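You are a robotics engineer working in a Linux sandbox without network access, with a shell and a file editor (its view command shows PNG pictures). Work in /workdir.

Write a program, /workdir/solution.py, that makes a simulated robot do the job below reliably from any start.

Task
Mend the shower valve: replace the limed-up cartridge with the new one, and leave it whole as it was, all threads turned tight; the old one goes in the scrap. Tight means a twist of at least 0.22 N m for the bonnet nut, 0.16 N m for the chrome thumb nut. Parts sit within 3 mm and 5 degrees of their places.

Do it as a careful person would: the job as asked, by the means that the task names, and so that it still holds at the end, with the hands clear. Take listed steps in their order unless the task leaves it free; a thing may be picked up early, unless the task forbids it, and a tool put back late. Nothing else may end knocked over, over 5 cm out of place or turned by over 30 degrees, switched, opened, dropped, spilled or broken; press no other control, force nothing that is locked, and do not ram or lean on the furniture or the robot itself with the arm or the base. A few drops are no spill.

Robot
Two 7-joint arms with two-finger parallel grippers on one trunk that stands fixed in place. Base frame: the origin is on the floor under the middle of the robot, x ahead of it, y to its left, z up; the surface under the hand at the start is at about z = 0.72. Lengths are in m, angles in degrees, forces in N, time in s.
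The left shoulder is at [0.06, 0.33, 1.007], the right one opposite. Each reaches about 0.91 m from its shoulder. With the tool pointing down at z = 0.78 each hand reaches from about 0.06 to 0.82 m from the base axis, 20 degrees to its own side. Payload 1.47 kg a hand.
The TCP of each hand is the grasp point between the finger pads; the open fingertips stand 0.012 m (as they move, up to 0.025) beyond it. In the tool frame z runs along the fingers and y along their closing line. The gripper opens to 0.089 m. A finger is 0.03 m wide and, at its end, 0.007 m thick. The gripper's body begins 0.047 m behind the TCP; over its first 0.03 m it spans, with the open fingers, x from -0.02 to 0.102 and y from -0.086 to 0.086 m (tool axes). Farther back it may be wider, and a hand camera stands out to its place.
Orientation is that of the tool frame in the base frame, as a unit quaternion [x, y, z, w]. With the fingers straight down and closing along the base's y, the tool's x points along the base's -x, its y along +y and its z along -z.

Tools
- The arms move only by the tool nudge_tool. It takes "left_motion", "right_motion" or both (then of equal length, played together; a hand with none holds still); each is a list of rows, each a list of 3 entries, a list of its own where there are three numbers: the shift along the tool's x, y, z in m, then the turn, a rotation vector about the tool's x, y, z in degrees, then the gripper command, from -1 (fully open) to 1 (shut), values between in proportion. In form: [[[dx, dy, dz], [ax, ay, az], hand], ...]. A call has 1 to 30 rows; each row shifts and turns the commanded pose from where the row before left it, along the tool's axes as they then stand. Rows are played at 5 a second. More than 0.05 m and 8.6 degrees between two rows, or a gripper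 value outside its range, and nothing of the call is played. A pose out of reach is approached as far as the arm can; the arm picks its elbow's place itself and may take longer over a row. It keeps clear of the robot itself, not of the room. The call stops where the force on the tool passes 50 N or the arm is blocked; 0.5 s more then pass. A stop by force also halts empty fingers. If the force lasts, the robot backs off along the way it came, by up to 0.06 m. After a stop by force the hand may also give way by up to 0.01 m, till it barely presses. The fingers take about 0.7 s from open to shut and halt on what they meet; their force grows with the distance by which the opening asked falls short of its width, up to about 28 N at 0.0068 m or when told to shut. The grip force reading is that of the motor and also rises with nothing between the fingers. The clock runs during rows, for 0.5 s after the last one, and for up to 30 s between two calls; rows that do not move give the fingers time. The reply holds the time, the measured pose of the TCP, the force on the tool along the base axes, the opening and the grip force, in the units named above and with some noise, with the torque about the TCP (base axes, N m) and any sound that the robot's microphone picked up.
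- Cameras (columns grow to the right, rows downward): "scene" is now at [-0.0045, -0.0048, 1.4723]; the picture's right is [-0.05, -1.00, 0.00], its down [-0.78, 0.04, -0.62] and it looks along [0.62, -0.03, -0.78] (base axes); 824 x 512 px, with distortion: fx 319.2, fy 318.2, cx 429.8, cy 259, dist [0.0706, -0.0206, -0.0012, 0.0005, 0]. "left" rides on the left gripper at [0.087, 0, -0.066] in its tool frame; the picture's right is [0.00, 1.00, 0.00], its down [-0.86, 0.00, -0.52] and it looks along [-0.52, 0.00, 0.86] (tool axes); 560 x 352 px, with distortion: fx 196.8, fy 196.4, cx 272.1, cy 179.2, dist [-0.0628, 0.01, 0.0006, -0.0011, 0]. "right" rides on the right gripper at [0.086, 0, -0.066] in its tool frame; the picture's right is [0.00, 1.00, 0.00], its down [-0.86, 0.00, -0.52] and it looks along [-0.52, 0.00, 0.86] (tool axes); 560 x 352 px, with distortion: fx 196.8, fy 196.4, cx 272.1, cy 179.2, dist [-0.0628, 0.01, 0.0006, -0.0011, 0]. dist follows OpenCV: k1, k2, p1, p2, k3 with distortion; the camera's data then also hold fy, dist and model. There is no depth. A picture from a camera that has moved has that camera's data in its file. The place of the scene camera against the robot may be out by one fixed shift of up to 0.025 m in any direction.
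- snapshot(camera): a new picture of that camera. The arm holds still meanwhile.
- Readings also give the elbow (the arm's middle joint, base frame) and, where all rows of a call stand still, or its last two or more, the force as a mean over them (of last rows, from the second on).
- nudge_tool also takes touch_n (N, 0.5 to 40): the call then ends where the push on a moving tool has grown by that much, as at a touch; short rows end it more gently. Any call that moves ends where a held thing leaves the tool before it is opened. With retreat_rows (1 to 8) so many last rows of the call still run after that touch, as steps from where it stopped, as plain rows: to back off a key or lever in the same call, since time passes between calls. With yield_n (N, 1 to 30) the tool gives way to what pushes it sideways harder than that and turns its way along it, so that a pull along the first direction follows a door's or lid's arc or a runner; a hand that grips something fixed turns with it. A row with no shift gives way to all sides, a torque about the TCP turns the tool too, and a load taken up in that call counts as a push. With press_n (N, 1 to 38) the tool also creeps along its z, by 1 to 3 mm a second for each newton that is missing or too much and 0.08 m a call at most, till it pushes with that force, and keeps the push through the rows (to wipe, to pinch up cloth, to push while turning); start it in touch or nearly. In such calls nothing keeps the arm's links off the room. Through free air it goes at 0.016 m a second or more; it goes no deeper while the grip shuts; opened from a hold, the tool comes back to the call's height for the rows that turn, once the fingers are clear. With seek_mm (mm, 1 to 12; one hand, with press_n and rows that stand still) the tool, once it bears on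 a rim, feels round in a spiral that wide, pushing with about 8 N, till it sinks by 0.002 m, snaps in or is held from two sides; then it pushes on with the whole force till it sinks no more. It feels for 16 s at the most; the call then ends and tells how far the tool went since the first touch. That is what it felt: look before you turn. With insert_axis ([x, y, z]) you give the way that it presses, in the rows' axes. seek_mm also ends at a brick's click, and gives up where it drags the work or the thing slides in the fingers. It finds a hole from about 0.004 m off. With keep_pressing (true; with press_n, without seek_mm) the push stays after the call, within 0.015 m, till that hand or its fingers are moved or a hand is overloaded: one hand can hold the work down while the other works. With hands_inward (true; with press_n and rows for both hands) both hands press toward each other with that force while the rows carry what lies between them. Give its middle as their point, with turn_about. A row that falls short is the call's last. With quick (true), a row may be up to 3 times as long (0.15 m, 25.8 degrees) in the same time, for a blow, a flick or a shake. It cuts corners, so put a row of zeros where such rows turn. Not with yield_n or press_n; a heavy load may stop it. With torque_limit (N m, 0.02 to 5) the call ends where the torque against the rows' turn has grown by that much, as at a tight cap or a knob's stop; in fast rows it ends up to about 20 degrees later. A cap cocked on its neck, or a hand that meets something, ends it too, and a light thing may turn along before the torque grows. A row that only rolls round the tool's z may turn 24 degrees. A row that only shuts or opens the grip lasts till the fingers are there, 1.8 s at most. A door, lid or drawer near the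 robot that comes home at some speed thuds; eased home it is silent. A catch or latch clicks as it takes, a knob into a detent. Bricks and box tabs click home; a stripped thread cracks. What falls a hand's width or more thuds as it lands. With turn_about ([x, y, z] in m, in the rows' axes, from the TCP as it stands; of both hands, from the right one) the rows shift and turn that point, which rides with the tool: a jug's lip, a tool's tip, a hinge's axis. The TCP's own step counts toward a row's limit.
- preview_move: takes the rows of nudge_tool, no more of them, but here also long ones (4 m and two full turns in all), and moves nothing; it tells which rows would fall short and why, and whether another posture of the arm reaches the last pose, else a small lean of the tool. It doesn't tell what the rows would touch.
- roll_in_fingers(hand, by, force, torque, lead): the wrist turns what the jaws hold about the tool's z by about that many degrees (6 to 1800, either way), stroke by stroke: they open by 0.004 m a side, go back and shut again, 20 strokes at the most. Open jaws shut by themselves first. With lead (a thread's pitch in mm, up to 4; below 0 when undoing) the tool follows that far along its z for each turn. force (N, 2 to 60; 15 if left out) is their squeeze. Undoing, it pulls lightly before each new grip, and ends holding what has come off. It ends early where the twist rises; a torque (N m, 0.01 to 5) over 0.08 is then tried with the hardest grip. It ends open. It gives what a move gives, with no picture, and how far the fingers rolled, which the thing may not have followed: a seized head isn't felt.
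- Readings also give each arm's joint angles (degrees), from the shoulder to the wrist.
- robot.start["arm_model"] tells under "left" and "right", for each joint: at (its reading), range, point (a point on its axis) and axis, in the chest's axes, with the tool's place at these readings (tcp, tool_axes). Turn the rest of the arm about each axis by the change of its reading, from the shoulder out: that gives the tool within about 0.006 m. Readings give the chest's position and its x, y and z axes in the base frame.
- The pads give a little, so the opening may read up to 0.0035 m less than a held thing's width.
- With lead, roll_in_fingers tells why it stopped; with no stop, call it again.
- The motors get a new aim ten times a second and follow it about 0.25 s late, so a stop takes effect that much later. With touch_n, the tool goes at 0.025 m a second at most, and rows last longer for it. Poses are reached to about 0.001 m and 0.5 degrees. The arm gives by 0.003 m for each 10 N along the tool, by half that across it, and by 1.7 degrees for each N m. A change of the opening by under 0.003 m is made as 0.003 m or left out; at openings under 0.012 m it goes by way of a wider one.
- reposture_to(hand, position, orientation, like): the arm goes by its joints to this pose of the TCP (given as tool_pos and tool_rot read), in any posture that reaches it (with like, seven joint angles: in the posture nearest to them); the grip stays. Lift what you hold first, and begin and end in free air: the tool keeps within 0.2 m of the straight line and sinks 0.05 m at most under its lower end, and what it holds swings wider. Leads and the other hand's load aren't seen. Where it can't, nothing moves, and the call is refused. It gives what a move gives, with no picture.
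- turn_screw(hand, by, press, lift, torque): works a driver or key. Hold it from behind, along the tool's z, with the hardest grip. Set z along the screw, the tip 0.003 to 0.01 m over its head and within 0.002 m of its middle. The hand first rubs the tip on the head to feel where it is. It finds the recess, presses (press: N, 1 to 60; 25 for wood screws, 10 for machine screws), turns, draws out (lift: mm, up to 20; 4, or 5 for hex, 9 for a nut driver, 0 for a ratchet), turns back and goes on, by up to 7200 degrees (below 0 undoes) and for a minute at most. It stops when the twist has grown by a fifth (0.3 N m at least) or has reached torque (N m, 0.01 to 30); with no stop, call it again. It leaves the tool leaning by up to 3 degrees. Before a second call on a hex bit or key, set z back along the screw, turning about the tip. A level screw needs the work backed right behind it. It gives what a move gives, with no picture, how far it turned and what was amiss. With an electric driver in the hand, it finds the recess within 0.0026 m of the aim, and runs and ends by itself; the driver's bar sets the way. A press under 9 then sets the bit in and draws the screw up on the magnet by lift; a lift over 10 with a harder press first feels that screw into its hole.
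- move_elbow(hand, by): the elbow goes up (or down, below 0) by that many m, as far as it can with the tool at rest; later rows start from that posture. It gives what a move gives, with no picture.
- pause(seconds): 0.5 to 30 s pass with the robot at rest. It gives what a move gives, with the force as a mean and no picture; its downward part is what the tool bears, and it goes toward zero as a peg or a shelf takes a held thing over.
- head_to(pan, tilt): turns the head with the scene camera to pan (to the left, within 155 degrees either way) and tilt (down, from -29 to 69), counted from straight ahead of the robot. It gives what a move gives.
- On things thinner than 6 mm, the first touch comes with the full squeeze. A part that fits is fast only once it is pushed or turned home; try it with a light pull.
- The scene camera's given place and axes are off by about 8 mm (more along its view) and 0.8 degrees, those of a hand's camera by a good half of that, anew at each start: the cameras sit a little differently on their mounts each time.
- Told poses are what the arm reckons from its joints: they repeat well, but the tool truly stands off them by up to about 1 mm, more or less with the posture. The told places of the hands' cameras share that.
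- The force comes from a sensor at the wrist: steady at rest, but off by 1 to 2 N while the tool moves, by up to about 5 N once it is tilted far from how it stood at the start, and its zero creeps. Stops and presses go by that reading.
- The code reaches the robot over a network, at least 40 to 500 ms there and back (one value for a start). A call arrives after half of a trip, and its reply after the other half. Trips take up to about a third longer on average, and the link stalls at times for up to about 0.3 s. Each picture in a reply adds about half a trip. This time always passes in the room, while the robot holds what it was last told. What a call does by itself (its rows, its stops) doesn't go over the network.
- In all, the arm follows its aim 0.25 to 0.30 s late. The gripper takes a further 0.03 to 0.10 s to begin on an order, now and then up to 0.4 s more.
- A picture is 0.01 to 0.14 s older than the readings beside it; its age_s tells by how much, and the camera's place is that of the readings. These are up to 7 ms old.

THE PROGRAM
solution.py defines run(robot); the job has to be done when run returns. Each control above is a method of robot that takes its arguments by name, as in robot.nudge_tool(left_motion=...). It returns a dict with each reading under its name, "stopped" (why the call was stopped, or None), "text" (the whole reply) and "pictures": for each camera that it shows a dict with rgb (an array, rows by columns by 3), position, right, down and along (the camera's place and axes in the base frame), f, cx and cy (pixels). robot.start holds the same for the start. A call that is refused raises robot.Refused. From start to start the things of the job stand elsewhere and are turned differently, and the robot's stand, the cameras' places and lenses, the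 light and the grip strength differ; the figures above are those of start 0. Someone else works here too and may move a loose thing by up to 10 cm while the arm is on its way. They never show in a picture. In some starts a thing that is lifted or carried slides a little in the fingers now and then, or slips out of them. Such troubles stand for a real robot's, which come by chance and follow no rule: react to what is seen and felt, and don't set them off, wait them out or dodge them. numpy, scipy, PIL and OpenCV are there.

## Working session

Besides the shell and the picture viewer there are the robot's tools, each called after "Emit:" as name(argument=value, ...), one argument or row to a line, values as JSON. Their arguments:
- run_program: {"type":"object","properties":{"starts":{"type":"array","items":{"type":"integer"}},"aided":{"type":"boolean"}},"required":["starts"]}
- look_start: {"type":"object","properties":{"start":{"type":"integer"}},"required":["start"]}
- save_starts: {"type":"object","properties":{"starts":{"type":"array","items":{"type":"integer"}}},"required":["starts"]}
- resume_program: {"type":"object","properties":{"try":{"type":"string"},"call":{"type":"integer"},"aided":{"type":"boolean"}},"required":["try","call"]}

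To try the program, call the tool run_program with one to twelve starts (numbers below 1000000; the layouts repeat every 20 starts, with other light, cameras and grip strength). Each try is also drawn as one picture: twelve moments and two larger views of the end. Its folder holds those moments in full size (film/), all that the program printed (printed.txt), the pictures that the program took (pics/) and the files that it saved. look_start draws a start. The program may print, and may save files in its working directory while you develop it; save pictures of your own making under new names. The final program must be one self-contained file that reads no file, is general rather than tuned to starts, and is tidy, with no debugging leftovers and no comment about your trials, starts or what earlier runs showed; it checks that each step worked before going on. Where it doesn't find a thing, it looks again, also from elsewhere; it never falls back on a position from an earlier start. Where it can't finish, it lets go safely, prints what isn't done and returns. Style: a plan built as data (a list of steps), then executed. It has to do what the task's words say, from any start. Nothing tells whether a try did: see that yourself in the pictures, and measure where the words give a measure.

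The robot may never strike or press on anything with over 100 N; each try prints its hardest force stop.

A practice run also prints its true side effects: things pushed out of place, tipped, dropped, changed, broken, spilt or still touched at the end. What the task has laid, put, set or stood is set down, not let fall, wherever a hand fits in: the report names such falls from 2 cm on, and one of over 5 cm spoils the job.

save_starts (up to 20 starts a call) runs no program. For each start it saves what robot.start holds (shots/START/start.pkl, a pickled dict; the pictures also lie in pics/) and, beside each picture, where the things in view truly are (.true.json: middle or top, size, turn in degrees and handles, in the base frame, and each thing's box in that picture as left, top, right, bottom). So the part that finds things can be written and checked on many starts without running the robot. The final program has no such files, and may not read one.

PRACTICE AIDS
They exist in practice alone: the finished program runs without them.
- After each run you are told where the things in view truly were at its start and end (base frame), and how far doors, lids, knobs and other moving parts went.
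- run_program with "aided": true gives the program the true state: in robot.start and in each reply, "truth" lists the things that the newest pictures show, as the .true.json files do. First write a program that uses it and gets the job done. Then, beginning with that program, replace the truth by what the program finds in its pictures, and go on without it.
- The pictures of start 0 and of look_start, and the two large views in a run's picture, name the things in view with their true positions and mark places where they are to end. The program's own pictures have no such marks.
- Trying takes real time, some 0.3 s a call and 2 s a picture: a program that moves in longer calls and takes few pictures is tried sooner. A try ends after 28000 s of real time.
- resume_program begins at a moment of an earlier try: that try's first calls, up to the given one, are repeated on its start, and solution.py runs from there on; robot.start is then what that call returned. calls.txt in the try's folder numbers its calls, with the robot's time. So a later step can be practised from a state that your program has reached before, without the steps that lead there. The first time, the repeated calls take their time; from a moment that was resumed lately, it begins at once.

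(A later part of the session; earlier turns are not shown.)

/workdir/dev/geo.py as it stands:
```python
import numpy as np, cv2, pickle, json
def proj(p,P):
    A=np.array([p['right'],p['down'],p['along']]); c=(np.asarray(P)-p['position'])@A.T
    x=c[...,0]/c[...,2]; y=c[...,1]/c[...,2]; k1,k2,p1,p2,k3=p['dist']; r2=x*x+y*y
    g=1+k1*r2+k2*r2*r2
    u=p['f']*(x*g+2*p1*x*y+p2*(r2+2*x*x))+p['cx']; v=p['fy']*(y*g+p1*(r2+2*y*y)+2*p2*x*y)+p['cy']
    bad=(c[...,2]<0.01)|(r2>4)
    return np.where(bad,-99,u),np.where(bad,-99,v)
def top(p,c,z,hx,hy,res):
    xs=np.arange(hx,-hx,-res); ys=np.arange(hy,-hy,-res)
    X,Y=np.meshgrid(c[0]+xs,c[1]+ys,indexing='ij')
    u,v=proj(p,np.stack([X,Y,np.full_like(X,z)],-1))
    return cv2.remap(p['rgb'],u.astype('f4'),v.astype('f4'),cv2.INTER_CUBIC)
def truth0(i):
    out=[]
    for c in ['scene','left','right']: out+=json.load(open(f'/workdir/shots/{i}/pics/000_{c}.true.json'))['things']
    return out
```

```bash
cd /workdir/dev && cat src/4_arm.py src/6_plan.py build.sh hook.py
```

```text
# ---------------------------------------------------------------- an arm

TOOL_AXES = np.diag([-1.0, 1.0, -1.0])      # of the tool's frame in the hand's, and the other way round
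CAMERA_OFFSET = 0.087                       # of the camera from the TCP, seen from above
FULL_OPENING = 0.089
WRIST_SWING = 130.0                         # how far the hand may turn either way from its middle yaw


def fingertips(gap):
    """How far the fingertips stand beyond the TCP."""
    return float(np.interp(gap, [0, 0.012, 0.024, 0.035, 0.055, 0.07, 0.089],
                           [0.024, 0.0248, 0.0249, 0.0243, 0.0218, 0.0183, 0.012]))


def hand_body(gap):
    rows = [(0, 0, 0.045, 0.04), (-0.075, 0, 0.045, 0.04)]
    for side in (1, -1):
        rows += [(0, side * (gap / 2 + 0.002), -fingertips(gap), 0.016), (0, side * (gap / 2 + 0.02), 0.01, 0.022),
                 (0, side * 0.06, 0.045, 0.03), (-0.055, side * 0.04, 0.045, 0.048)]
    return np.array(rows)


def path(start, end, turn, step):
    """Poses from start to end, turning so far about the vertical, close enough to be rows."""
    tip = Rot.from_matrix(start.turned(turn).rotation.T @ end.rotation).as_rotvec()
    shift = end.position - start.position
    count = int(max(np.linalg.norm(shift) / step, (abs(turn) + np.degrees(np.linalg.norm(tip))) / 8.0) + 0.999) or 1
    return [Pose(start.position + share * shift,
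                 rotation=start.turned(share * turn).rotation @ Rot.from_rotvec(share * tip).as_matrix())
            for share in np.linspace(0, 1, count + 1)]


class Arm:
    def __init__(self, robot, name):
        self.robot, self.name = robot, name
        self.side = 1 if name == "left" else -1
        self.shoulder = np.array([0.06, 0.33 * self.side, 1.007])
        self.mount = np.zeros(6)        # of its camera, see View
        self.valve = None               # as this arm reckons it
        self.load = None                # the part it holds
        self.held = None                # that part's pose in the hand's frame
        self.opening = FULL_OPENING
        self.reply = robot.start
        self.aim = self.pose

    def reading(self, what):
        return self.reply[f"{self.name}_{what}"]

    @property
    def pose(self):
        return Pose(self.reading("tool_pos"), rotation=Rot.from_quat(self.reading("tool_rot")).as_matrix() @ TOOL_AXES)

    @property
    def gap(self):
        return self.reading("finger_gap")

    def look(self):
        return View(self.robot.snapshot(camera=self.name)["pictures"][self.name], self.mount)

    def off_middle(self, pose):
        """How far a pose's yaw lies from the one at which the wrist's last joint is about centred."""
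        return wrap(pose.yaw - 180 * self.side - 0.8 * bearing(pose.position - self.shoulder))

    def wound(self):
        """The same for the present pose, counting past half a turn."""
        joint = self.side * self.reading("joint angles")[6]
        return joint + wrap(self.off_middle(self.aim) - joint)

    def turn_to(self, start, wound, end):
        """The turn from one yaw to another that keeps the wrist within its range."""
        rough = self.off_middle(end) - wound
        return rough + wrap(end.yaw - start.yaw - rough)

    def overreach(self, pose):
        """How far a pose lies beyond the arm's reach, seen from above."""
        wrist = pose.point([0, 0, 0.247])
        span = np.sqrt(max(0.64 ** 2 - (wrist[2] - self.shoulder[2]) ** 2, 0.0)) + 0.076
        return apart(wrist, self.shoulder) - span

    def drawn_in(self, pose):
        inward = -heading(bearing(pose.position - self.shoulder))
        return pose.moved_to(pose.position + inward * max(self.overreach(pose) + 0.01, 0.0))

    def body(self, pose, gap=None):
        """The hand at a pose and what it holds, as hanging cylinders."""
        rows = posts(hand_body(self.gap if gap is None else gap), pose)
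        if self.load:
            rows = np.vstack([rows, posts([(x, y, 0, r) for x, y, _, r in self.load.body], pose @ self.held)])
        return rows

    def play(self, steps, **options):
        """Plays (shift, turn) steps, given in the hand's frame; tells whether all were played."""
        command = 1 - 2 * self.opening / FULL_OPENING
        rows = [[(TOOL_AXES @ shift).tolist(), (TOOL_AXES @ turn).tolist(), command] for shift, turn in steps]
        for first in range(0, len(rows), 30):
            self.reply = self.robot.nudge_tool(**{f"{self.name}_motion": rows[first:first + 30]}, **options)
            if self.reply["stopped"] or "out of reach" in self.reply["text"] or "press_n" in options:
                self.aim = self.pose
                return False
        return True

    def follow(self, poses, **options):
        self.aim = poses[-1]
        steps = [a.inverse() @ b for a, b in zip(poses, poses[1:])]
        return self.play([(s.position, Rot.from_matrix(s.rotation).as_rotvec(degrees=True)) for s in steps], **options)

    def move(self, pose, step=0.02, **options):
        """Goes straight to a pose, turning the short way; tells whether it got there."""
        return self.follow(path(self.aim, pose, wrap(pose.yaw - self.aim.yaw), step), **options)

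    def rest(self, rows=1, **options):
        self.play([(np.zeros(3), np.zeros(3))] * rows, **options)

    def settle(self, pose):
        """Goes to a nearby pose and corrects what the readings say is left."""
        self.move(pose)
        for allowed in (0.0004, 0.0005, 0.0007):
            shift = self.pose.position - pose.position
            turn = Rot.from_matrix(self.pose.rotation @ pose.rotation.T).as_rotvec()
            crooked = np.degrees(np.linalg.norm(turn)) > 0.45
            if np.linalg.norm(shift) < allowed and not crooked:
                break
            self.aim = Pose(pose.position + 0.7 * shift,
                            rotation=Rot.from_rotvec(0.7 * crooked * turn).as_matrix() @ pose.rotation)
            self.move(pose)

    def feel(self, z, force=3.0, step=0.0015):
        """Goes straight up or down to a height; tells whether it met something on the way."""
        return not self.move(self.aim.at_height(z), step, touch_n=force)

    def jaws(self, opening):
        self.opening = min(opening, FULL_OPENING)
        self.rest()

    def roll(self, **options):
        """Rolls what lies between the jaws; gives how far, and why it stopped."""
        self.reply = self.robot.roll_in_fingers(hand=self.name, **options)
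        self.aim = self.pose
        self.opening = 0.0 if self.reading("gripper_force") > 5 else self.gap
        rolled = re.search(r"fingers rolled: (-?[\d.]+)", self.reply["text"])
        why = re.search(r"stopped: (.*)", self.reply["text"])
        return abs(float(rolled.group(1))) if rolled else 0.0, why.group(1) if why else ""


# ---------------------------------------------------------------- the plan

PLAN = [
    ("find the valve", Bench.survey),
    ("measure it with the right hand", Bench.gauge, "right"),
    ("measure it with the left hand", Bench.gauge, "left"),
    ("take off the handle", Bench.take_off, HANDLE),
    ("take off the stop ring", Bench.take_off, RING),
    ("undo the left thumb nut", Bench.take_off, LEFT_NUT),
    ("undo the right thumb nut", Bench.take_off, RIGHT_NUT),
    ("take off the face plate", Bench.take_off, PLATE),
    ("undo the bonnet nut", Bench.take_off, BONNET),
    ("put the old cartridge in the scrap", Bench.scrap, OLD_CARTRIDGE),
    ("fit the new cartridge", Bench.fit, NEW_CARTRIDGE),
    ("screw on the bonnet nut", Bench.fit, BONNET),
    ("fit the face plate", Bench.fit, PLATE),
    ("screw on the right thumb nut", Bench.fit, RIGHT_NUT),
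    ("screw on the left thumb nut", Bench.fit, LEFT_NUT),
    ("fit the stop ring", Bench.fit, RING),
    ("fit the handle", Bench.fit, HANDLE),
    ("take the hands clear", Bench.clear_hands),
]


def carry_out(bench, words, action, *arguments):
    for _ in range(ATTEMPTS):
        try:
            return action(bench, *arguments)
        except (Setback, bench.robot.Refused) as setback:
            print(f"{words}: {setback}")
            bench.back_off()
    raise Trouble(f"{ATTEMPTS} attempts failed")


def run(robot):
    bench = Bench(robot)
    for number, step in enumerate(PLAN):
        try:
            carry_out(bench, *step)
        except Trouble as trouble:
            bench.give_up()
            print(f"Stopped: {trouble}. Not done: {'; '.join(words for words, *_ in PLAN[number:])}.")
            return
    print("The valve is mended.")
#!/bin/bash
# build.sh [dev [extra python line]]
cd /workdir/dev
cat src/[0-9]_*.py > ../solution.py
if [ "$1" = dev ]; then cat hook.py >> ../solution.py; echo "$2" >> ../solution.py; else sed -i '/^ *note(/d' ../solution.py; fi
python3 -m py_compile ../solution.py && rm -rf ../__pycache__ && wc -l ../solution.py


# ================================================================ development only
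import pickle, time, traceback, sys as _sys
_log = open('trace.txt', 'w')
def note(text):
    _log.write('      * %s\n' % text); _log.flush()

class Spy:
    def __init__(s, robot):
        s.r = robot; s.start = robot.start; s.Refused = robot.Refused; s.n = 0; s.last = robot.start; s.seen = {}; s.rel = None
    def __getattr__(s, name):
        def call(**k):
            s.n += 1
            who = [f.name for f in traceback.extract_stack()[:-1] if f.name not in ('play', 'follow', '<module>', 'run', '_run', 'carry_out', 'carry', 'rest', 'move', 'look')][-3:]
            try: r = getattr(s.r, name)(**k)
            except s.r.Refused as e:
                note('REFUSED %s %s' % (name, e)); raise
            if name == 'snapshot':
                d = dict(r['pictures'][k['camera']]); b = s.bench; arm = b.arms.get(k['camera'])
                d['rgb'] = cv2.imencode('.png', d['rgb'])[1]
                d.update(truth=r.get('truth'), who=who, step=s.step, readings={a: v for a, v in s.last.items() if a != 'pictures'})
                if arm: d.update(mount=arm.mount, table=arm.valve and arm.valve.z, held=arm.load and (arm.load.name, arm.held.position, arm.held.rotation))
                pickle.dump(d, open('p%03d.pkl' % s.n, 'wb'))
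                _log.write('%d snap %s %s\n' % (s.n, k['camera'], '>'.join(who)))
            else:
                s.last = r
                h = k.get('hand') or ('left' if 'left_motion' in k else 'right')
                R = Rot.from_quat(r[h + '_tool_rot']).as_matrix() @ TOOL_AXES
                e = Rot.from_matrix(R).as_euler('xyz', degrees=True)
                extra = [x for x in r['text'].split('\n') if not x.startswith(('left_', 'right_', 'chest', 'head pan', 'time_s')) and 'joints allow' not in x and x.strip()]
                extra = ' | '.join(extra).replace("; the commanded pose now lies on the row's line, as far along as the tool got", '').replace('the force on the tool changed by as much as was asked', 'touch')
                _log.write('%d t%.0f %s %s p %.4f %.4f %.4f e %.1f %.1f %.1f F %.1f %.1f %.1f Tz %.2f g %.4f %.0f j7 %.0f %s\n' % (
                    s.n, r['time_s'], h[0], '>'.join(who), *r[h + '_tool_pos'], *e, *r[h + '_wrist_force'], r[h + '_wrist_torque'][2], r[h + '_finger_gap'], r[h + '_gripper_force'], r[h + '_joint angles'][6], extra[:300]))
            for t in r.get('truth') or []:
                c = np.array(t.get('centre', t.get('top'))); key = t['name']
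                old = s.seen.setdefault(key, [])
                if not any(np.abs(c - o[0]).max() < 0.0015 and abs(wrap(t['yaw'] - o[1])) < 3 and abs((t.get('tilt') or 0) - o[2]) < 2 for o in old):
                    old.append((c, t['yaw'], t.get('tilt') or 0)); del old[:-(3 if 'thumb' in key else 1)]
                    if s.n > 1: _log.write('        T %s %.3f %.3f %.3f y%.0f t%s\n' % (key, *c, t['yaw'], t.get('tilt')))
            _log.flush()
            return r
        return call

_run, _carry_out, _init, _locate = run, carry_out, Bench.__init__, Bench.locate
def carry_out(bench, words, *a):
    bench.robot.step = words; _log.write('== %s\n' % words)
    if words == globals().get('STOP_AT'): raise SystemExit
    return _carry_out(bench, words, *a)
def _i(self, robot):
    _init(self, robot); robot.bench = self
Bench.__init__ = _i
def _l(self, arm, part):
    p = _locate(self, arm, part); note('located %s %.4f %.4f yaw %.1f' % (part.name, *p.position[:2], p.yaw)); return p
Bench.locate = _l
_print = print
def print(*a):
    note('PRINT ' + ' '.join(map(str, a))); _print(*a)
def run(robot):
    spy = Spy(robot); t = time.process_time()
    try: _run(spy)
    except SystemExit: pass
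    except Exception: print(traceback.format_exc())
    for a in spy.bench.arms.values():
        if a.valve: note('valve %s %s %.2f mount %s' % (a.name, a.valve.position.round(4), a.valve.yaw, a.mount.round(4)))
    note('cpu %.0f' % (time.process_time() - t))
```

```bash
cd /workdir/dev && cat src/5_job.py
```

```text
# ---------------------------------------------------------------- the work

class Bench:
    """The two arms, and what is known of where things are."""

    def __init__(self, robot):
        self.robot = robot
        self.arms = {name: Arm(robot, name) for name in ("left", "right")}
        self.working = None             # the arm that is over the table
        self.valve = None
        self.tray = None
        self.leaflet = np.zeros((0, 4))
        self.fitted = set(AS_FOUND)     # the parts on the valve
        self.loose = {}                 # the poses of the parts that stand about

    # ------------------------------------------------------------ getting about

    def seat(self, part):
        return (self.arms[part.hand].valve or self.valve) @ Pose(part.seat)

    def obstacles(self, but=None):
        rows = [self.leaflet, posts(VALVE_BODY, self.valve)]
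        rows += [posts(TRAY_BODY, self.tray)] if self.tray else []
        rows += [posts(part.body, self.seat(part)) for part in self.fitted if part is not but]
        rows += [posts(part.body, pose) for part, pose in self.loose.items() if part is not but]
        return np.vstack(rows)

    def awkwardness(self, arm, pose, gap=None, but=None):
        """Zero for a hand pose that is well within reach and clear of things, else more."""
        room = room_between(arm.body(pose, gap), self.obstacles(but))
        return (max(0.02 - room, 0) * 100 + max(arm.overreach(pose), 0) * 200
                + max(abs(arm.off_middle(pose)) - WRIST_SWING, 0) / 10)

    def travel(self, arm, goal):
        """Goes up, across and down to a pose, by the shortest route that is clear of things."""
        start, wound, standing = arm.aim, arm.wound(), self.obstacles()
        turn = arm.turn_to(start, wound, goal)
        lowest = self.valve.z + 0.05 + start.z - arm.body(start)[:, 2].min()
        routes = []
        for z in max(start.z, goal.z, lowest) + np.arange(0, 0.2, 0.01):
            first, last = arm.drawn_in(start.at_height(z)), arm.drawn_in(goal.at_height(z))
            for corner in (first.position / 2 + last.position / 2, (first.position[0], last.position[1], z),
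                           (last.position[0], first.position[1], z)):
                middle = arm.drawn_in(first.turned(turn / 2).moved_to(corner))
                across = path(first, middle, turn / 2, 0.035) + path(middle, last, turn / 2, 0.035)[1:]
                room = min(room_between(arm.body(pose), standing) for pose in across)
                length = apart(first.position, middle.position) + apart(middle.position, last.position)
                routes.append((100 * max(0.02 - room, 0) + 2 * z + length, across))
            if min(cost for cost, _ in routes) < 2 * z + apart(first.position, last.position) + 0.02:
                break
        across = min(routes, key=lambda route: route[0])[1]
        poses = path(start, across[0], 0, 0.02)[:-1] + across + path(across[-1], goal, 0, 0.02)[1:]
        arrived = arm.follow(poses)
        self.check_hold(arm)
        if not arrived and np.linalg.norm(arm.pose.position - goal.position) > 0.02:
            raise Setback(f"the {arm.name} arm was stopped on its way")

    def withdraw(self, arm):
        """Takes a hand up and to its own side, out of the other's way and the head camera's."""
        pose = Pose([0.33, 0.42 * arm.side, 1.05], 120 * arm.side)
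        if self.valve:
            self.travel(arm, pose)
        else:
            arm.follow(path(arm.aim, pose, arm.turn_to(arm.aim, arm.wound(), pose), 0.035))

    def use(self, hand):
        arm = self.arms[hand]
        if self.working not in (None, arm):
            self.withdraw(self.working)
        self.working = arm
        return arm

    # ------------------------------------------------------------ looking

    def survey(self):
        """Finds the valve, the tray, the leaflet and the new cartridge with the head camera."""
        for arm in self.arms.values():
            self.withdraw(arm)
        for pan, tilt in ((0, 52), (0, 40), (0, 64), (25, 52), (-25, 52)):
            self.robot.head_to(pan=pan, tilt=tilt)
            view = View(self.robot.snapshot(camera="scene")["pictures"]["scene"])
            face = find_arcs(view, (0.5, 0.0), TABLE_HEIGHT + FACE_HEIGHT, 0.4, 0.003)
            if face:
                break
        else:
            raise Trouble("the valve was not found")
        self.valve = face.at_height(TABLE_HEIGHT)
        self.leaflet = find_leaflet(view, self.valve)
        tray = find_tray(view, self.valve.position, self.valve.z, 0.7)
        self.tray = tray and tray[0]
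        cartridge = find_blue(view, self.valve, 0.7)
        if cartridge:
            self.loose[NEW_CARTRIDGE] = cartridge

    def correct_survey(self, valve):
        """Moves all that the head camera saw by as much as it had the valve wrong."""
        shift = valve.position - self.valve.position
        self.valve = valve
        self.leaflet = self.leaflet + [*shift, 0]
        self.tray = self.tray and self.tray.moved_to(self.tray.position + shift)
        self.loose = {part: pose.moved_to(pose.position + shift) for part, pose in self.loose.items()}

    def gauge(self, hand):
        """Measures the valve's pose, and the camera's mounting, as one arm reckons them."""
        arm = self.use(hand)
        views = []
        for yaw, offset, height in ((90, 0.04, 0.30), (60, 0.087, 0.23), (90, 0, 0.19), (180, 0.07, 0.19),
                                    (270, 0, 0.19)):
            yaw *= arm.side
            self.travel(arm, Pose(self.valve.position + offset * heading(yaw) + (0, 0, height), yaw))
            view = arm.look()
            face = find_arcs(view, self.valve.position, self.valve.z + FACE_HEIGHT, 0.03 if views else 0.1)
            if face and not views and not any(other.valve for other in self.arms.values()):
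                self.correct_survey(face.at_height(self.valve.z))
            views.append((view, face))
        valve, arm.mount = fit_valve(views, self.valve, 0.004)

        arm.jaws(0.0)
        above = HANDLE.seat[2] + HANDLE.height + fingertips(0.0)
        self.travel(arm, Pose(valve.point([0, 0, above + 0.02]), 180 * arm.side))
        if not arm.feel(valve.z + above - 0.02, force=2.5, step=0.001):
            raise Setback("the handle was not felt where the pictures show it")
        valve = valve.at_height(arm.pose.z - above)
        arm.move(arm.aim.raised(0.02))
        arm.valve, arm.mount = fit_valve(views, valve, 0.0002)
        self.correct_survey(arm.valve)

    def viewpoint(self, arm, spot, radius, height, yaw):
        """A hand pose, with about that yaw, from which the camera looks down on a spot."""
        options = []
        for turn in (0, 30, -30, 60, -60, 90, -90, 135, -135, 180):
            for extra in (0.0, 0.03, 0.06, 0.1):
                offset = (CAMERA_OFFSET - 0.5 * radius) * heading(yaw + turn)
                pose = arm.drawn_in(Pose(spot + offset + (0, 0, height + extra), yaw + turn))
                missed = apart(pose.position, spot + offset)
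                options.append((self.awkwardness(arm, pose) + abs(turn) / 300 + 5 * extra + 30 * missed, pose))
        return min(options, key=lambda option: option[0])[1]

    def look_for(self, arm, part, guess, reach, extra=0.0, turn=0.0):
        height = max(0.09, part.height + 0.04, 2.2 * part.radius) + extra
        guess = guess.at_height(arm.valve.z)
        yaw = self.best_grip(arm, part, guess).yaw + turn
        self.travel(arm, self.viewpoint(arm, guess.position, part.radius, height, yaw))
        taken = [(pose.position, 0.8 * other.body[0][3]) for other, pose in self.loose.items() if other is not part]
        return recognise(arm.look(), part, guess, reach, taken + [(self.valve.position, 0.08)])

    def locate(self, arm, part):
        """Finds a loose part: where it was last seen, then around there, then all over that side."""
        last = self.loose.get(part) or self.valve @ Pose([*part.aside, 0])
        searches = [(last, 0.14, 0.0, 0), (last, 0.18, 0.05, 100), (last, 0.18, 0.05, -100)]
        searches += [(self.valve @ Pose([x, y * arm.side, 0]), 0.15, 0.08, 0)
                     for y in (0.2, 0.35, 0.5, 0.0) for x in (-0.08, 0.1, 0.25)]
        for guess, reach, extra, turn in searches:
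            pose = self.look_for(arm, part, guess, reach, extra, turn)
            for _ in range(3):
                if pose is None:
                    break
                askew = abs(wrap(pose.yaw - guess.yaw)) if part is HANDLE else 0
                self.loose[part] = pose
                if apart(pose.position, guess.position) < 0.012 and askew < 10 and not extra:
                    return pose
                guess, extra = pose, 0.0
                pose = self.look_for(arm, part, guess, 0.14)
        self.loose.pop(part, None)
        raise Trouble(f"the {part.name} was not found standing on the table")

    # ------------------------------------------------------------ holding

    def best_grip(self, arm, part, pose):
        """The hand pose for gripping a part that suits both its place and its seat."""
        def cost(grip):
            places = [pose] if part.thread else [pose, self.seat(part)]
            return sum(self.awkwardness(arm, place @ grip, part.width + 0.016, part) * weight
                       + abs(arm.off_middle(place @ grip) + 60 * arm.side) / 1000
                       for place, weight in zip(places, (1.0, 0.3)))

        return pose @ min((Pose([0, 0, part.hold], yaw) for yaw in part.grips), key=cost)

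    def grip(self, arm, part, pose):
        hand = self.best_grip(arm, part, pose)
        arm.jaws(part.width + 0.016)
        above = part.height - part.hold + fingertips(arm.gap)
        self.travel(arm, hand.raised(above + 0.025))
        arm.settle(hand.raised(above + 0.006))
        if arm.feel(hand.z + 0.001, force=4.0, step=0.004):
            raise Setback(f"the fingers met something on their way down to the {part.name}")
        arm.settle(hand)
        arm.jaws(0.0)
        if abs(arm.gap - part.width) > 0.003:
            raise Setback(f"the fingers did not close on the {part.name}")
        self.note_hold(arm, part, pose)

    def note_hold(self, arm, part, pose):
        """Notes a part's pose in the jaws, which have centred it between them."""
        held = arm.pose.inverse() @ pose
        yaw = 90 * round(held.yaw / 90) if part.width < 0.02 else held.yaw
        arm.load, arm.held = part, Pose([held.position[0], 0, held.position[2]], yaw)
        self.loose.pop(part, None)

    def check_hold(self, arm):
        part = arm.load
        if part and arm.gap < part.width - 0.004:
            self.loose[part] = (arm.pose @ arm.held).at_height(arm.valve.z)
            arm.load = None
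            raise Setback(f"the {part.name} slipped out of the fingers")

    def seen_in_hand(self, arm):
        """Where the held part's outline lies in the hand camera's picture, and how much of it shows."""
        view, hand, outline = arm.look(), arm.pose, arm.load.outline

        def at(p):
            return placed(outline, hand @ Pose(p[:3], rotation=Rot.from_euler("yz", p[3:], True).as_matrix()) @ arm.held)

        fit, seen = fit_edges(lambda p: [(view, at(p))], np.zeros(5), (0.002, 0.001, 0.002, 3.0, 1.0))
        return view.project(at(fit)[:, :3]), seen

    def release(self, arm):
        """Opens the jaws and rises till the fingers are clear of the part."""
        part, arm.load = arm.load, None
        arm.jaws(part.width + 0.014)
        arm.move(arm.aim.raised(part.height - part.hold + fingertips(arm.gap) + 0.01), 0.01)

    def set_down(self, arm, pose):
        """Stands the held part on a level surface; gives its pose there."""
        part, hand = arm.load, pose @ arm.held.inverse()
        self.travel(arm, hand.raised(0.045))
        blocked = arm.feel(hand.z + 0.016, force=4.0, step=0.005)
        touched = blocked or arm.feel(hand.z - 0.012, force=2.0, step=0.001)
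        self.check_hold(arm)
        if blocked or not touched:
            raise Setback(f"the {part.name} did not come to stand where it should")
        self.loose[part] = (arm.pose @ arm.held).at_height(pose.z)
        self.release(arm)

    def put_aside(self, arm):
        """Stands the held part on a free spot of the table."""
        part, standing, options = arm.load, self.obstacles(), []
        for x in np.arange(-0.1, 0.13, 0.02):
            for y in np.arange(0.18, 0.56, 0.02) * arm.side:
                pose = arm.valve @ Pose([x, y, 0])
                feet = posts([(a, b, 0, r) for a, b, _, r in part.body], pose)
                near_edge = max(-0.11 - (x - part.radius), 0)
                cost = 100 * (max(0.035 - room_between(feet, standing), 0) + near_edge) + 3 * apart((x, y), part.aside)
                options.append((cost, pose))
        options = [(cost + self.awkwardness(arm, pose.turned(turn) @ arm.held.inverse()) + abs(turn) / 1000,
                    pose.turned(turn))
                   for cost, pose in sorted(options, key=lambda option: option[0])[:20] for turn in range(-180, 180, 30)]
        self.set_down(arm, min(options, key=lambda option: option[0])[1])

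    # ------------------------------------------------------------ threads and seats

    def unscrew(self, arm, part):
        thread, turned = part.thread, 0.0
        hand = self.seat(part).raised(part.hold)
        while turned < 3 * 360 * thread.length / (thread.pitch / 1000):
            rolled, why = arm.roll(by=-1800, force=30, lead=-thread.pitch)
            turned += max(rolled, 90)
            if "come off" in why and abs(arm.gap - part.width) < 0.003:
                arm.jaws(0.0)
                self.note_hold(arm, part, Pose(self.seat(part).raised(thread.length).position, arm.pose.yaw))
                return
            arm.jaws(part.width + 0.012)
            risen = min(turned / 360 * thread.pitch / 1000, thread.length)
            arm.settle(Pose(hand.raised(risen).position, arm.aim.yaw))
        raise Setback(f"the {part.name} did not come off its thread")

    def screw_down(self, arm, part):
        thread, turned = part.thread, 0.0
        hand = self.seat(part).raised(part.hold)
        arm.load = None
        self.fitted.add(part)
        while True:
            rolled, why = arm.roll(by=1800, force=30, lead=thread.pitch, torque=thread.tight + 0.05)
            turned += max(rolled, 90)
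            arm.jaws(part.width + 0.012)
            left = 0.0 if "twist" in why else max(thread.length - turned / 360 * thread.pitch / 1000, 0)
            arm.settle(Pose(hand.raised(left).position, arm.aim.yaw))
            if "twist" in why:
                return
            if turned > 2 * 360 * thread.length / (thread.pitch / 1000):
                raise Setback(f"the {part.name} did not catch on its thread")

    def tighten(self, arm, part):
        """Turns a nut slowly, in a deep and full grip, till the wrist feels the twist aimed for."""
        hand = self.seat(part).raised(part.hold)
        for _ in range(4):
            arm.move(Pose(hand.position, arm.aim.yaw - np.clip(arm.wound(), -170, 170) / 2))
            arm.settle(Pose(hand.position, arm.aim.yaw))
            arm.jaws(0.0)
            reached = not arm.play([(np.zeros(3), np.array([0, 0, -1.0]))] * 30, torque_limit=part.thread.aim)
            arm.aim = arm.pose
            arm.jaws(part.width + 0.012)
            if reached:
                return
        raise Setback(f"the {part.name} did not come tight")

    def insert(self, arm, part):
        """Lowers the held part onto its seat or its thread, feeling for the way if it catches."""
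        seat = self.seat(part).raised(part.thread.length if part.thread else 0.0)
        hand = seat @ arm.held.inverse()
        if part.thread:
            hand = seat.turned(arm.aim.yaw - hand.yaw) @ arm.held.inverse()
        entry = hand.raised(self.valve.z + part.entry - seat.z + 0.004)
        for turn in (0, 3, -3):
            arm.settle(entry.turned(turn))
            arm.feel(hand.z - 0.004, force=4.0, step=0.0015)
            self.check_hold(arm)
            if arm.pose.z > hand.z + 0.002:
                arm.rest(5, press_n=8, seek_mm=3)
                self.check_hold(arm)
                if arm.pose.z > hand.z + 0.002:
                    arm.feel(hand.z - 0.004, force=6.0, step=0.0015)
            if arm.pose.z < hand.z + 0.002:
                return
            arm.feel(entry.z, force=15.0, step=0.003)
        raise Setback(f"the {part.name} would not go onto its seat")

    def standing_proud(self, arm, part):
        """Presses lightly on a fitted part's top; gives how far above its place that is."""
        gap = 0.55 * part.width if part.width > 0.02 else 0.0
        top = Pose(self.seat(part).raised(part.height + fingertips(gap)).position, arm.aim.yaw)
        arm.move(arm.aim.at_height(top.z + 0.018), 0.01)
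        arm.jaws(gap)
        arm.move(top.raised(0.018))
        arm.feel(top.z - 0.006, force=4.0, step=0.0015)
        proud = arm.pose.z - top.z
        arm.move(top.raised(0.02), 0.01)
        return proud

    # ------------------------------------------------------------ the steps

    def lift_off(self, arm, part):
        self.grip(arm, part, self.seat(part))
        if part.thread:
            arm.load = None
            self.unscrew(arm, part)
        clear = arm.aim.z + self.valve.z + part.entry + 0.01 - (arm.pose @ arm.held).z
        if arm.feel(clear, force=12.0 if part.thread else 35.0, step=0.005):
            raise Setback(f"the {part.name} did not come free")
        self.fitted.discard(part)
        self.check_hold(arm)

    def take_off(self, part):
        """Takes a part off the valve and stands it on the table."""
        arm = self.use(part.hand)
        if part in self.fitted:
            self.lift_off(arm, part)
        if arm.load:
            self.put_aside(arm)

    def scrap(self, part):
        """Takes a part off the valve and stands it in the tray."""
        arm = self.use(part.hand)
        if part in self.fitted:
            self.lift_off(arm, part)
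        if not arm.load:
            raise Trouble(f"the {part.name} was lost")
        for _ in range(4):
            guess = self.tray or self.valve @ Pose([0.1, 0.35, 0])
            self.travel(arm, self.viewpoint(arm, guess.position, 0.08, 0.24, 240))
            found = find_tray(arm.look(), guess.position, arm.valve.z, 0.3)
            if found:
                self.tray, whole = found
                if whole:
                    break
        else:
            raise Setback("the scrap tray was not found")
        poses = [Pose(self.tray.position + (0, 0, TRAY_FLOOR), yaw) for yaw in range(0, 360, 30)]
        self.set_down(arm, min(poses, key=lambda pose: self.awkwardness(arm, pose.raised(0.06) @ arm.held.inverse())
                               + abs(wrap(pose.yaw - arm.held.yaw - arm.aim.yaw)) / 1000))

    def fit(self, part):
        """Puts a part from the table onto the valve; a nut is turned tight."""
        arm = self.use(part.hand)
        if arm.load:
            self.put_aside(arm)
        if part in self.fitted:
            self.take_off(part)
        self.grip(arm, part, self.locate(arm, part))
        pixels, seen = self.seen_in_hand(arm)
        above = self.seat(part).at_height(self.valve.z + part.entry + 0.02)
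        if part.thread:
            above = above.turned(arm.aim.yaw - arm.wound() - (above @ arm.held.inverse()).yaw)
        self.travel(arm, above @ arm.held.inverse())
        pixels_now, seen_now = self.seen_in_hand(arm)
        slid = np.sqrt(np.mean(np.sum((pixels_now - pixels) ** 2, axis=1)))
        note(f"slid {slid:.2f} seen {seen:.2f} {seen_now:.2f}")
        if slid > 1.2 or seen_now < 0.4 * seen:
            raise Setback(f"the {part.name} slid in the fingers")
        self.insert(arm, part)
        if part.thread:
            self.screw_down(arm, part)
            self.tighten(arm, part)
        else:
            self.fitted.add(part)
            self.release(arm)
        proud = self.standing_proud(arm, part)
        note(f"proud {proud * 1000:.1f}")
        if abs(proud) > 0.002:
            raise Setback(f"the {part.name} is {proud * 1000:.0f} mm off its height")

    def clear_hands(self):
        if self.working:
            self.withdraw(self.working)
            self.working = None

    # ------------------------------------------------------------ when things go wrong

    def back_off(self):
        """After a setback: an empty hand opens if it is shut on something, and the hand rises."""
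        arm = self.working
        if arm is None:
            return
        if not arm.load and arm.reading("gripper_force") > 5:
            arm.jaws(arm.gap + 0.014)
        arm.feel(arm.aim.z + 0.04, force=20.0, step=0.005)

    def give_up(self):
        """Stands what is held on the table and takes the hands clear."""
        arm = self.working
        for _ in range(2):
            try:
                if arm and arm.load:
                    self.put_aside(arm)
                self.clear_hands()
                return
            except (Setback, self.robot.Refused):
                self.back_off()
```

```bash
cd /workdir && ls runs | tail -20; ls runs/015_start23 | head -80; cat dev/ld.py; cat dev/t_tr.py; nproc; free -g
```

```text
013_start3
013_start4
013_start5
013_start6
013_start7
013_start8
013_start9
014_start0
015_start20
015_start21
015_start22
015_start23
015_start24
015_start25
015_start26
015_start27
015_start28
015_start29
015_start30
015_start31
calls.txt
film
film.png
p004.pkl
p006.pkl
p008.pkl
p010.pkl
p012.pkl
p014.pkl
p021.pkl
p023.pkl
p025.pkl
p027.pkl
p029.pkl
p181.pkl
p186.pkl
p194.pkl
p206.pkl
p208.pkl
p216.pkl
p226.pkl
p228.pkl
p262.pkl
p269.pkl
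p271.pkl
p287.pkl
p298.pkl
p300.pkl
p322.pkl
p331.pkl
p333.pkl
p348.pkl
p360.pkl
p362.pkl
p396.pkl
p407.pkl
p409.pkl
p444.pkl
p456.pkl
p458.pkl
p472.pkl
p484.pkl
p486.pkl
pics
printed.txt
solution.py
trace.txt
import glob,pickle,time,sys,os,json
for _f in sorted(glob.glob('/workdir/dev/src/[0-9]_*.py')): exec(compile(open(_f).read(),_f,'exec'))
from geo import truth0
NOTES=[]
def note(t): NOTES.append(t)
def L(run,n,m=np.zeros(6)): return View(pickle.load(open(f'/workdir/runs/{run}/{n}.pkl','rb')),m)
def crop(v,o,c=None,half=45,S=5):
    px=v.project(o[:,:3]); c=px.mean(0) if c is None else c
    M=np.array([[S,0,(half-c[0])*S],[0,S,(half-c[1])*S]],float)
    im=cv2.warpAffine(np.ascontiguousarray(v.picture['rgb']),M,(int(2*half*S),int(2*half*S)),flags=cv2.INTER_CUBIC)
    for q in (px-c+half)*S: cv2.circle(im,(int(round(q[0])),int(round(q[1]))),1,(0,255,0),-1)
    return im
def save(T,cols,name='a'):
    while len(T)%cols: T.append(T[0]*0)
    cv2.imwrite(f'/workdir/pics/{name}.png',np.vstack([np.hstack(T[k:k+cols]) for k in range(0,len(T),cols)])[:,:,::-1])
ST=[1,2,3,4,5,6,7,8,9,10,13,14]
def P(run,n):
    d=pickle.load(open(f'/workdir/runs/{run}/p{int(n):03d}.pkl','rb')); d['rgb']=cv2.imdecode(d['rgb'],1)
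    v=View(d,d.get('mount',np.zeros(6))); v.d=d; v.n=int(n); v.run=run; return v
def snaps(run,who):
    return [int(l.split()[0]) for l in open(f'/workdir/runs/{run}/trace.txt') if ' snap ' in l and l.strip().endswith(who)]
PARTS={p.name:p for p in AS_FOUND+(NEW_CARTRIDGE,)}
TN={'handle':'shower handle','left thumb nut':'chrome thumb nut','right thumb nut':'chrome thumb nut','old cartridge':'limed-up cartridge'}
def hand_of(v,h):
    r=v.d['readings']; return Pose(r[h+'_tool_pos'],rotation=Rot.from_quat(r[h+'_tool_rot']).as_matrix()@TOOL_AXES)
def truth_of(v,part,near):
    T=[t for t in v.d['truth'] or [] if t['name']==TN.get(part.name,part.name)]
    if not T: return None
    t=min(T,key=lambda t:np.linalg.norm(np.array(t['centre'])-near)); yaw=t['yaw']+90
    off=0.02 if part is HANDLE else 0.002 if 'cartridge' in part.name else 0
    p=Pose(np.array(t['centre'])+off*heading(yaw)-(0,0,part.height/2),yaw); p.tilt=t.get('tilt'); return p
def part_of(v): return [p for n,p in PARTS.items() if v.d['step'].endswith(n)][0]
import re,sys,numpy as np
for run in sys.argv[1:]:
    L=open(f'/workdir/runs/{run}/trace.txt').read().split('\n'); out=[]; sets=[]; step=''; prev=None; rolled=0; ins=[]
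    for l in L:
        if l.startswith('=='): step=l[3:]; rolled=0
        m=re.match(r'(\d+) t(\d+) (.) (\S+) p (\S+) (\S+) (\S+) e (\S+) (\S+) (\S+) F (\S+) (\S+) (\S+) Tz (\S+) g (\S+) (\S+) j7 (\S+) ?(.*)',l)
        if not m: continue
        who=m[4]; yaw=float(m[10]); x=m[18]
        r=re.search(r'rolled: (\S+)',x)
        if r: rolled+=float(r[1])
        if 'come off' in x: out.append('off%.1f'%(-rolled/360))
        if who.endswith('fit>tighten') and 'stopped' in x: out.append('[%s %.1f %+.0fdeg Tz%s]'%(step.split()[3][0],rolled/360,(yaw-prev+180)%360-180,m[14]))
        if 'set_down>feel' in who and 'touch' in x: sets.append('%s%.0f'%(step.split()[-1][:2],(float(m[7])-0.72)*1000))
        if 'first touch' in x: ins.append(step.split()[-1]+m[1])
        prev=yaw
    print(run[4:],*out,'|',*sets,'| seek',*ins)
2
               total        used        free      shared  buff/cache   available
Mem:               3           0           3           0           0           3
Swap:              0           0           0
```

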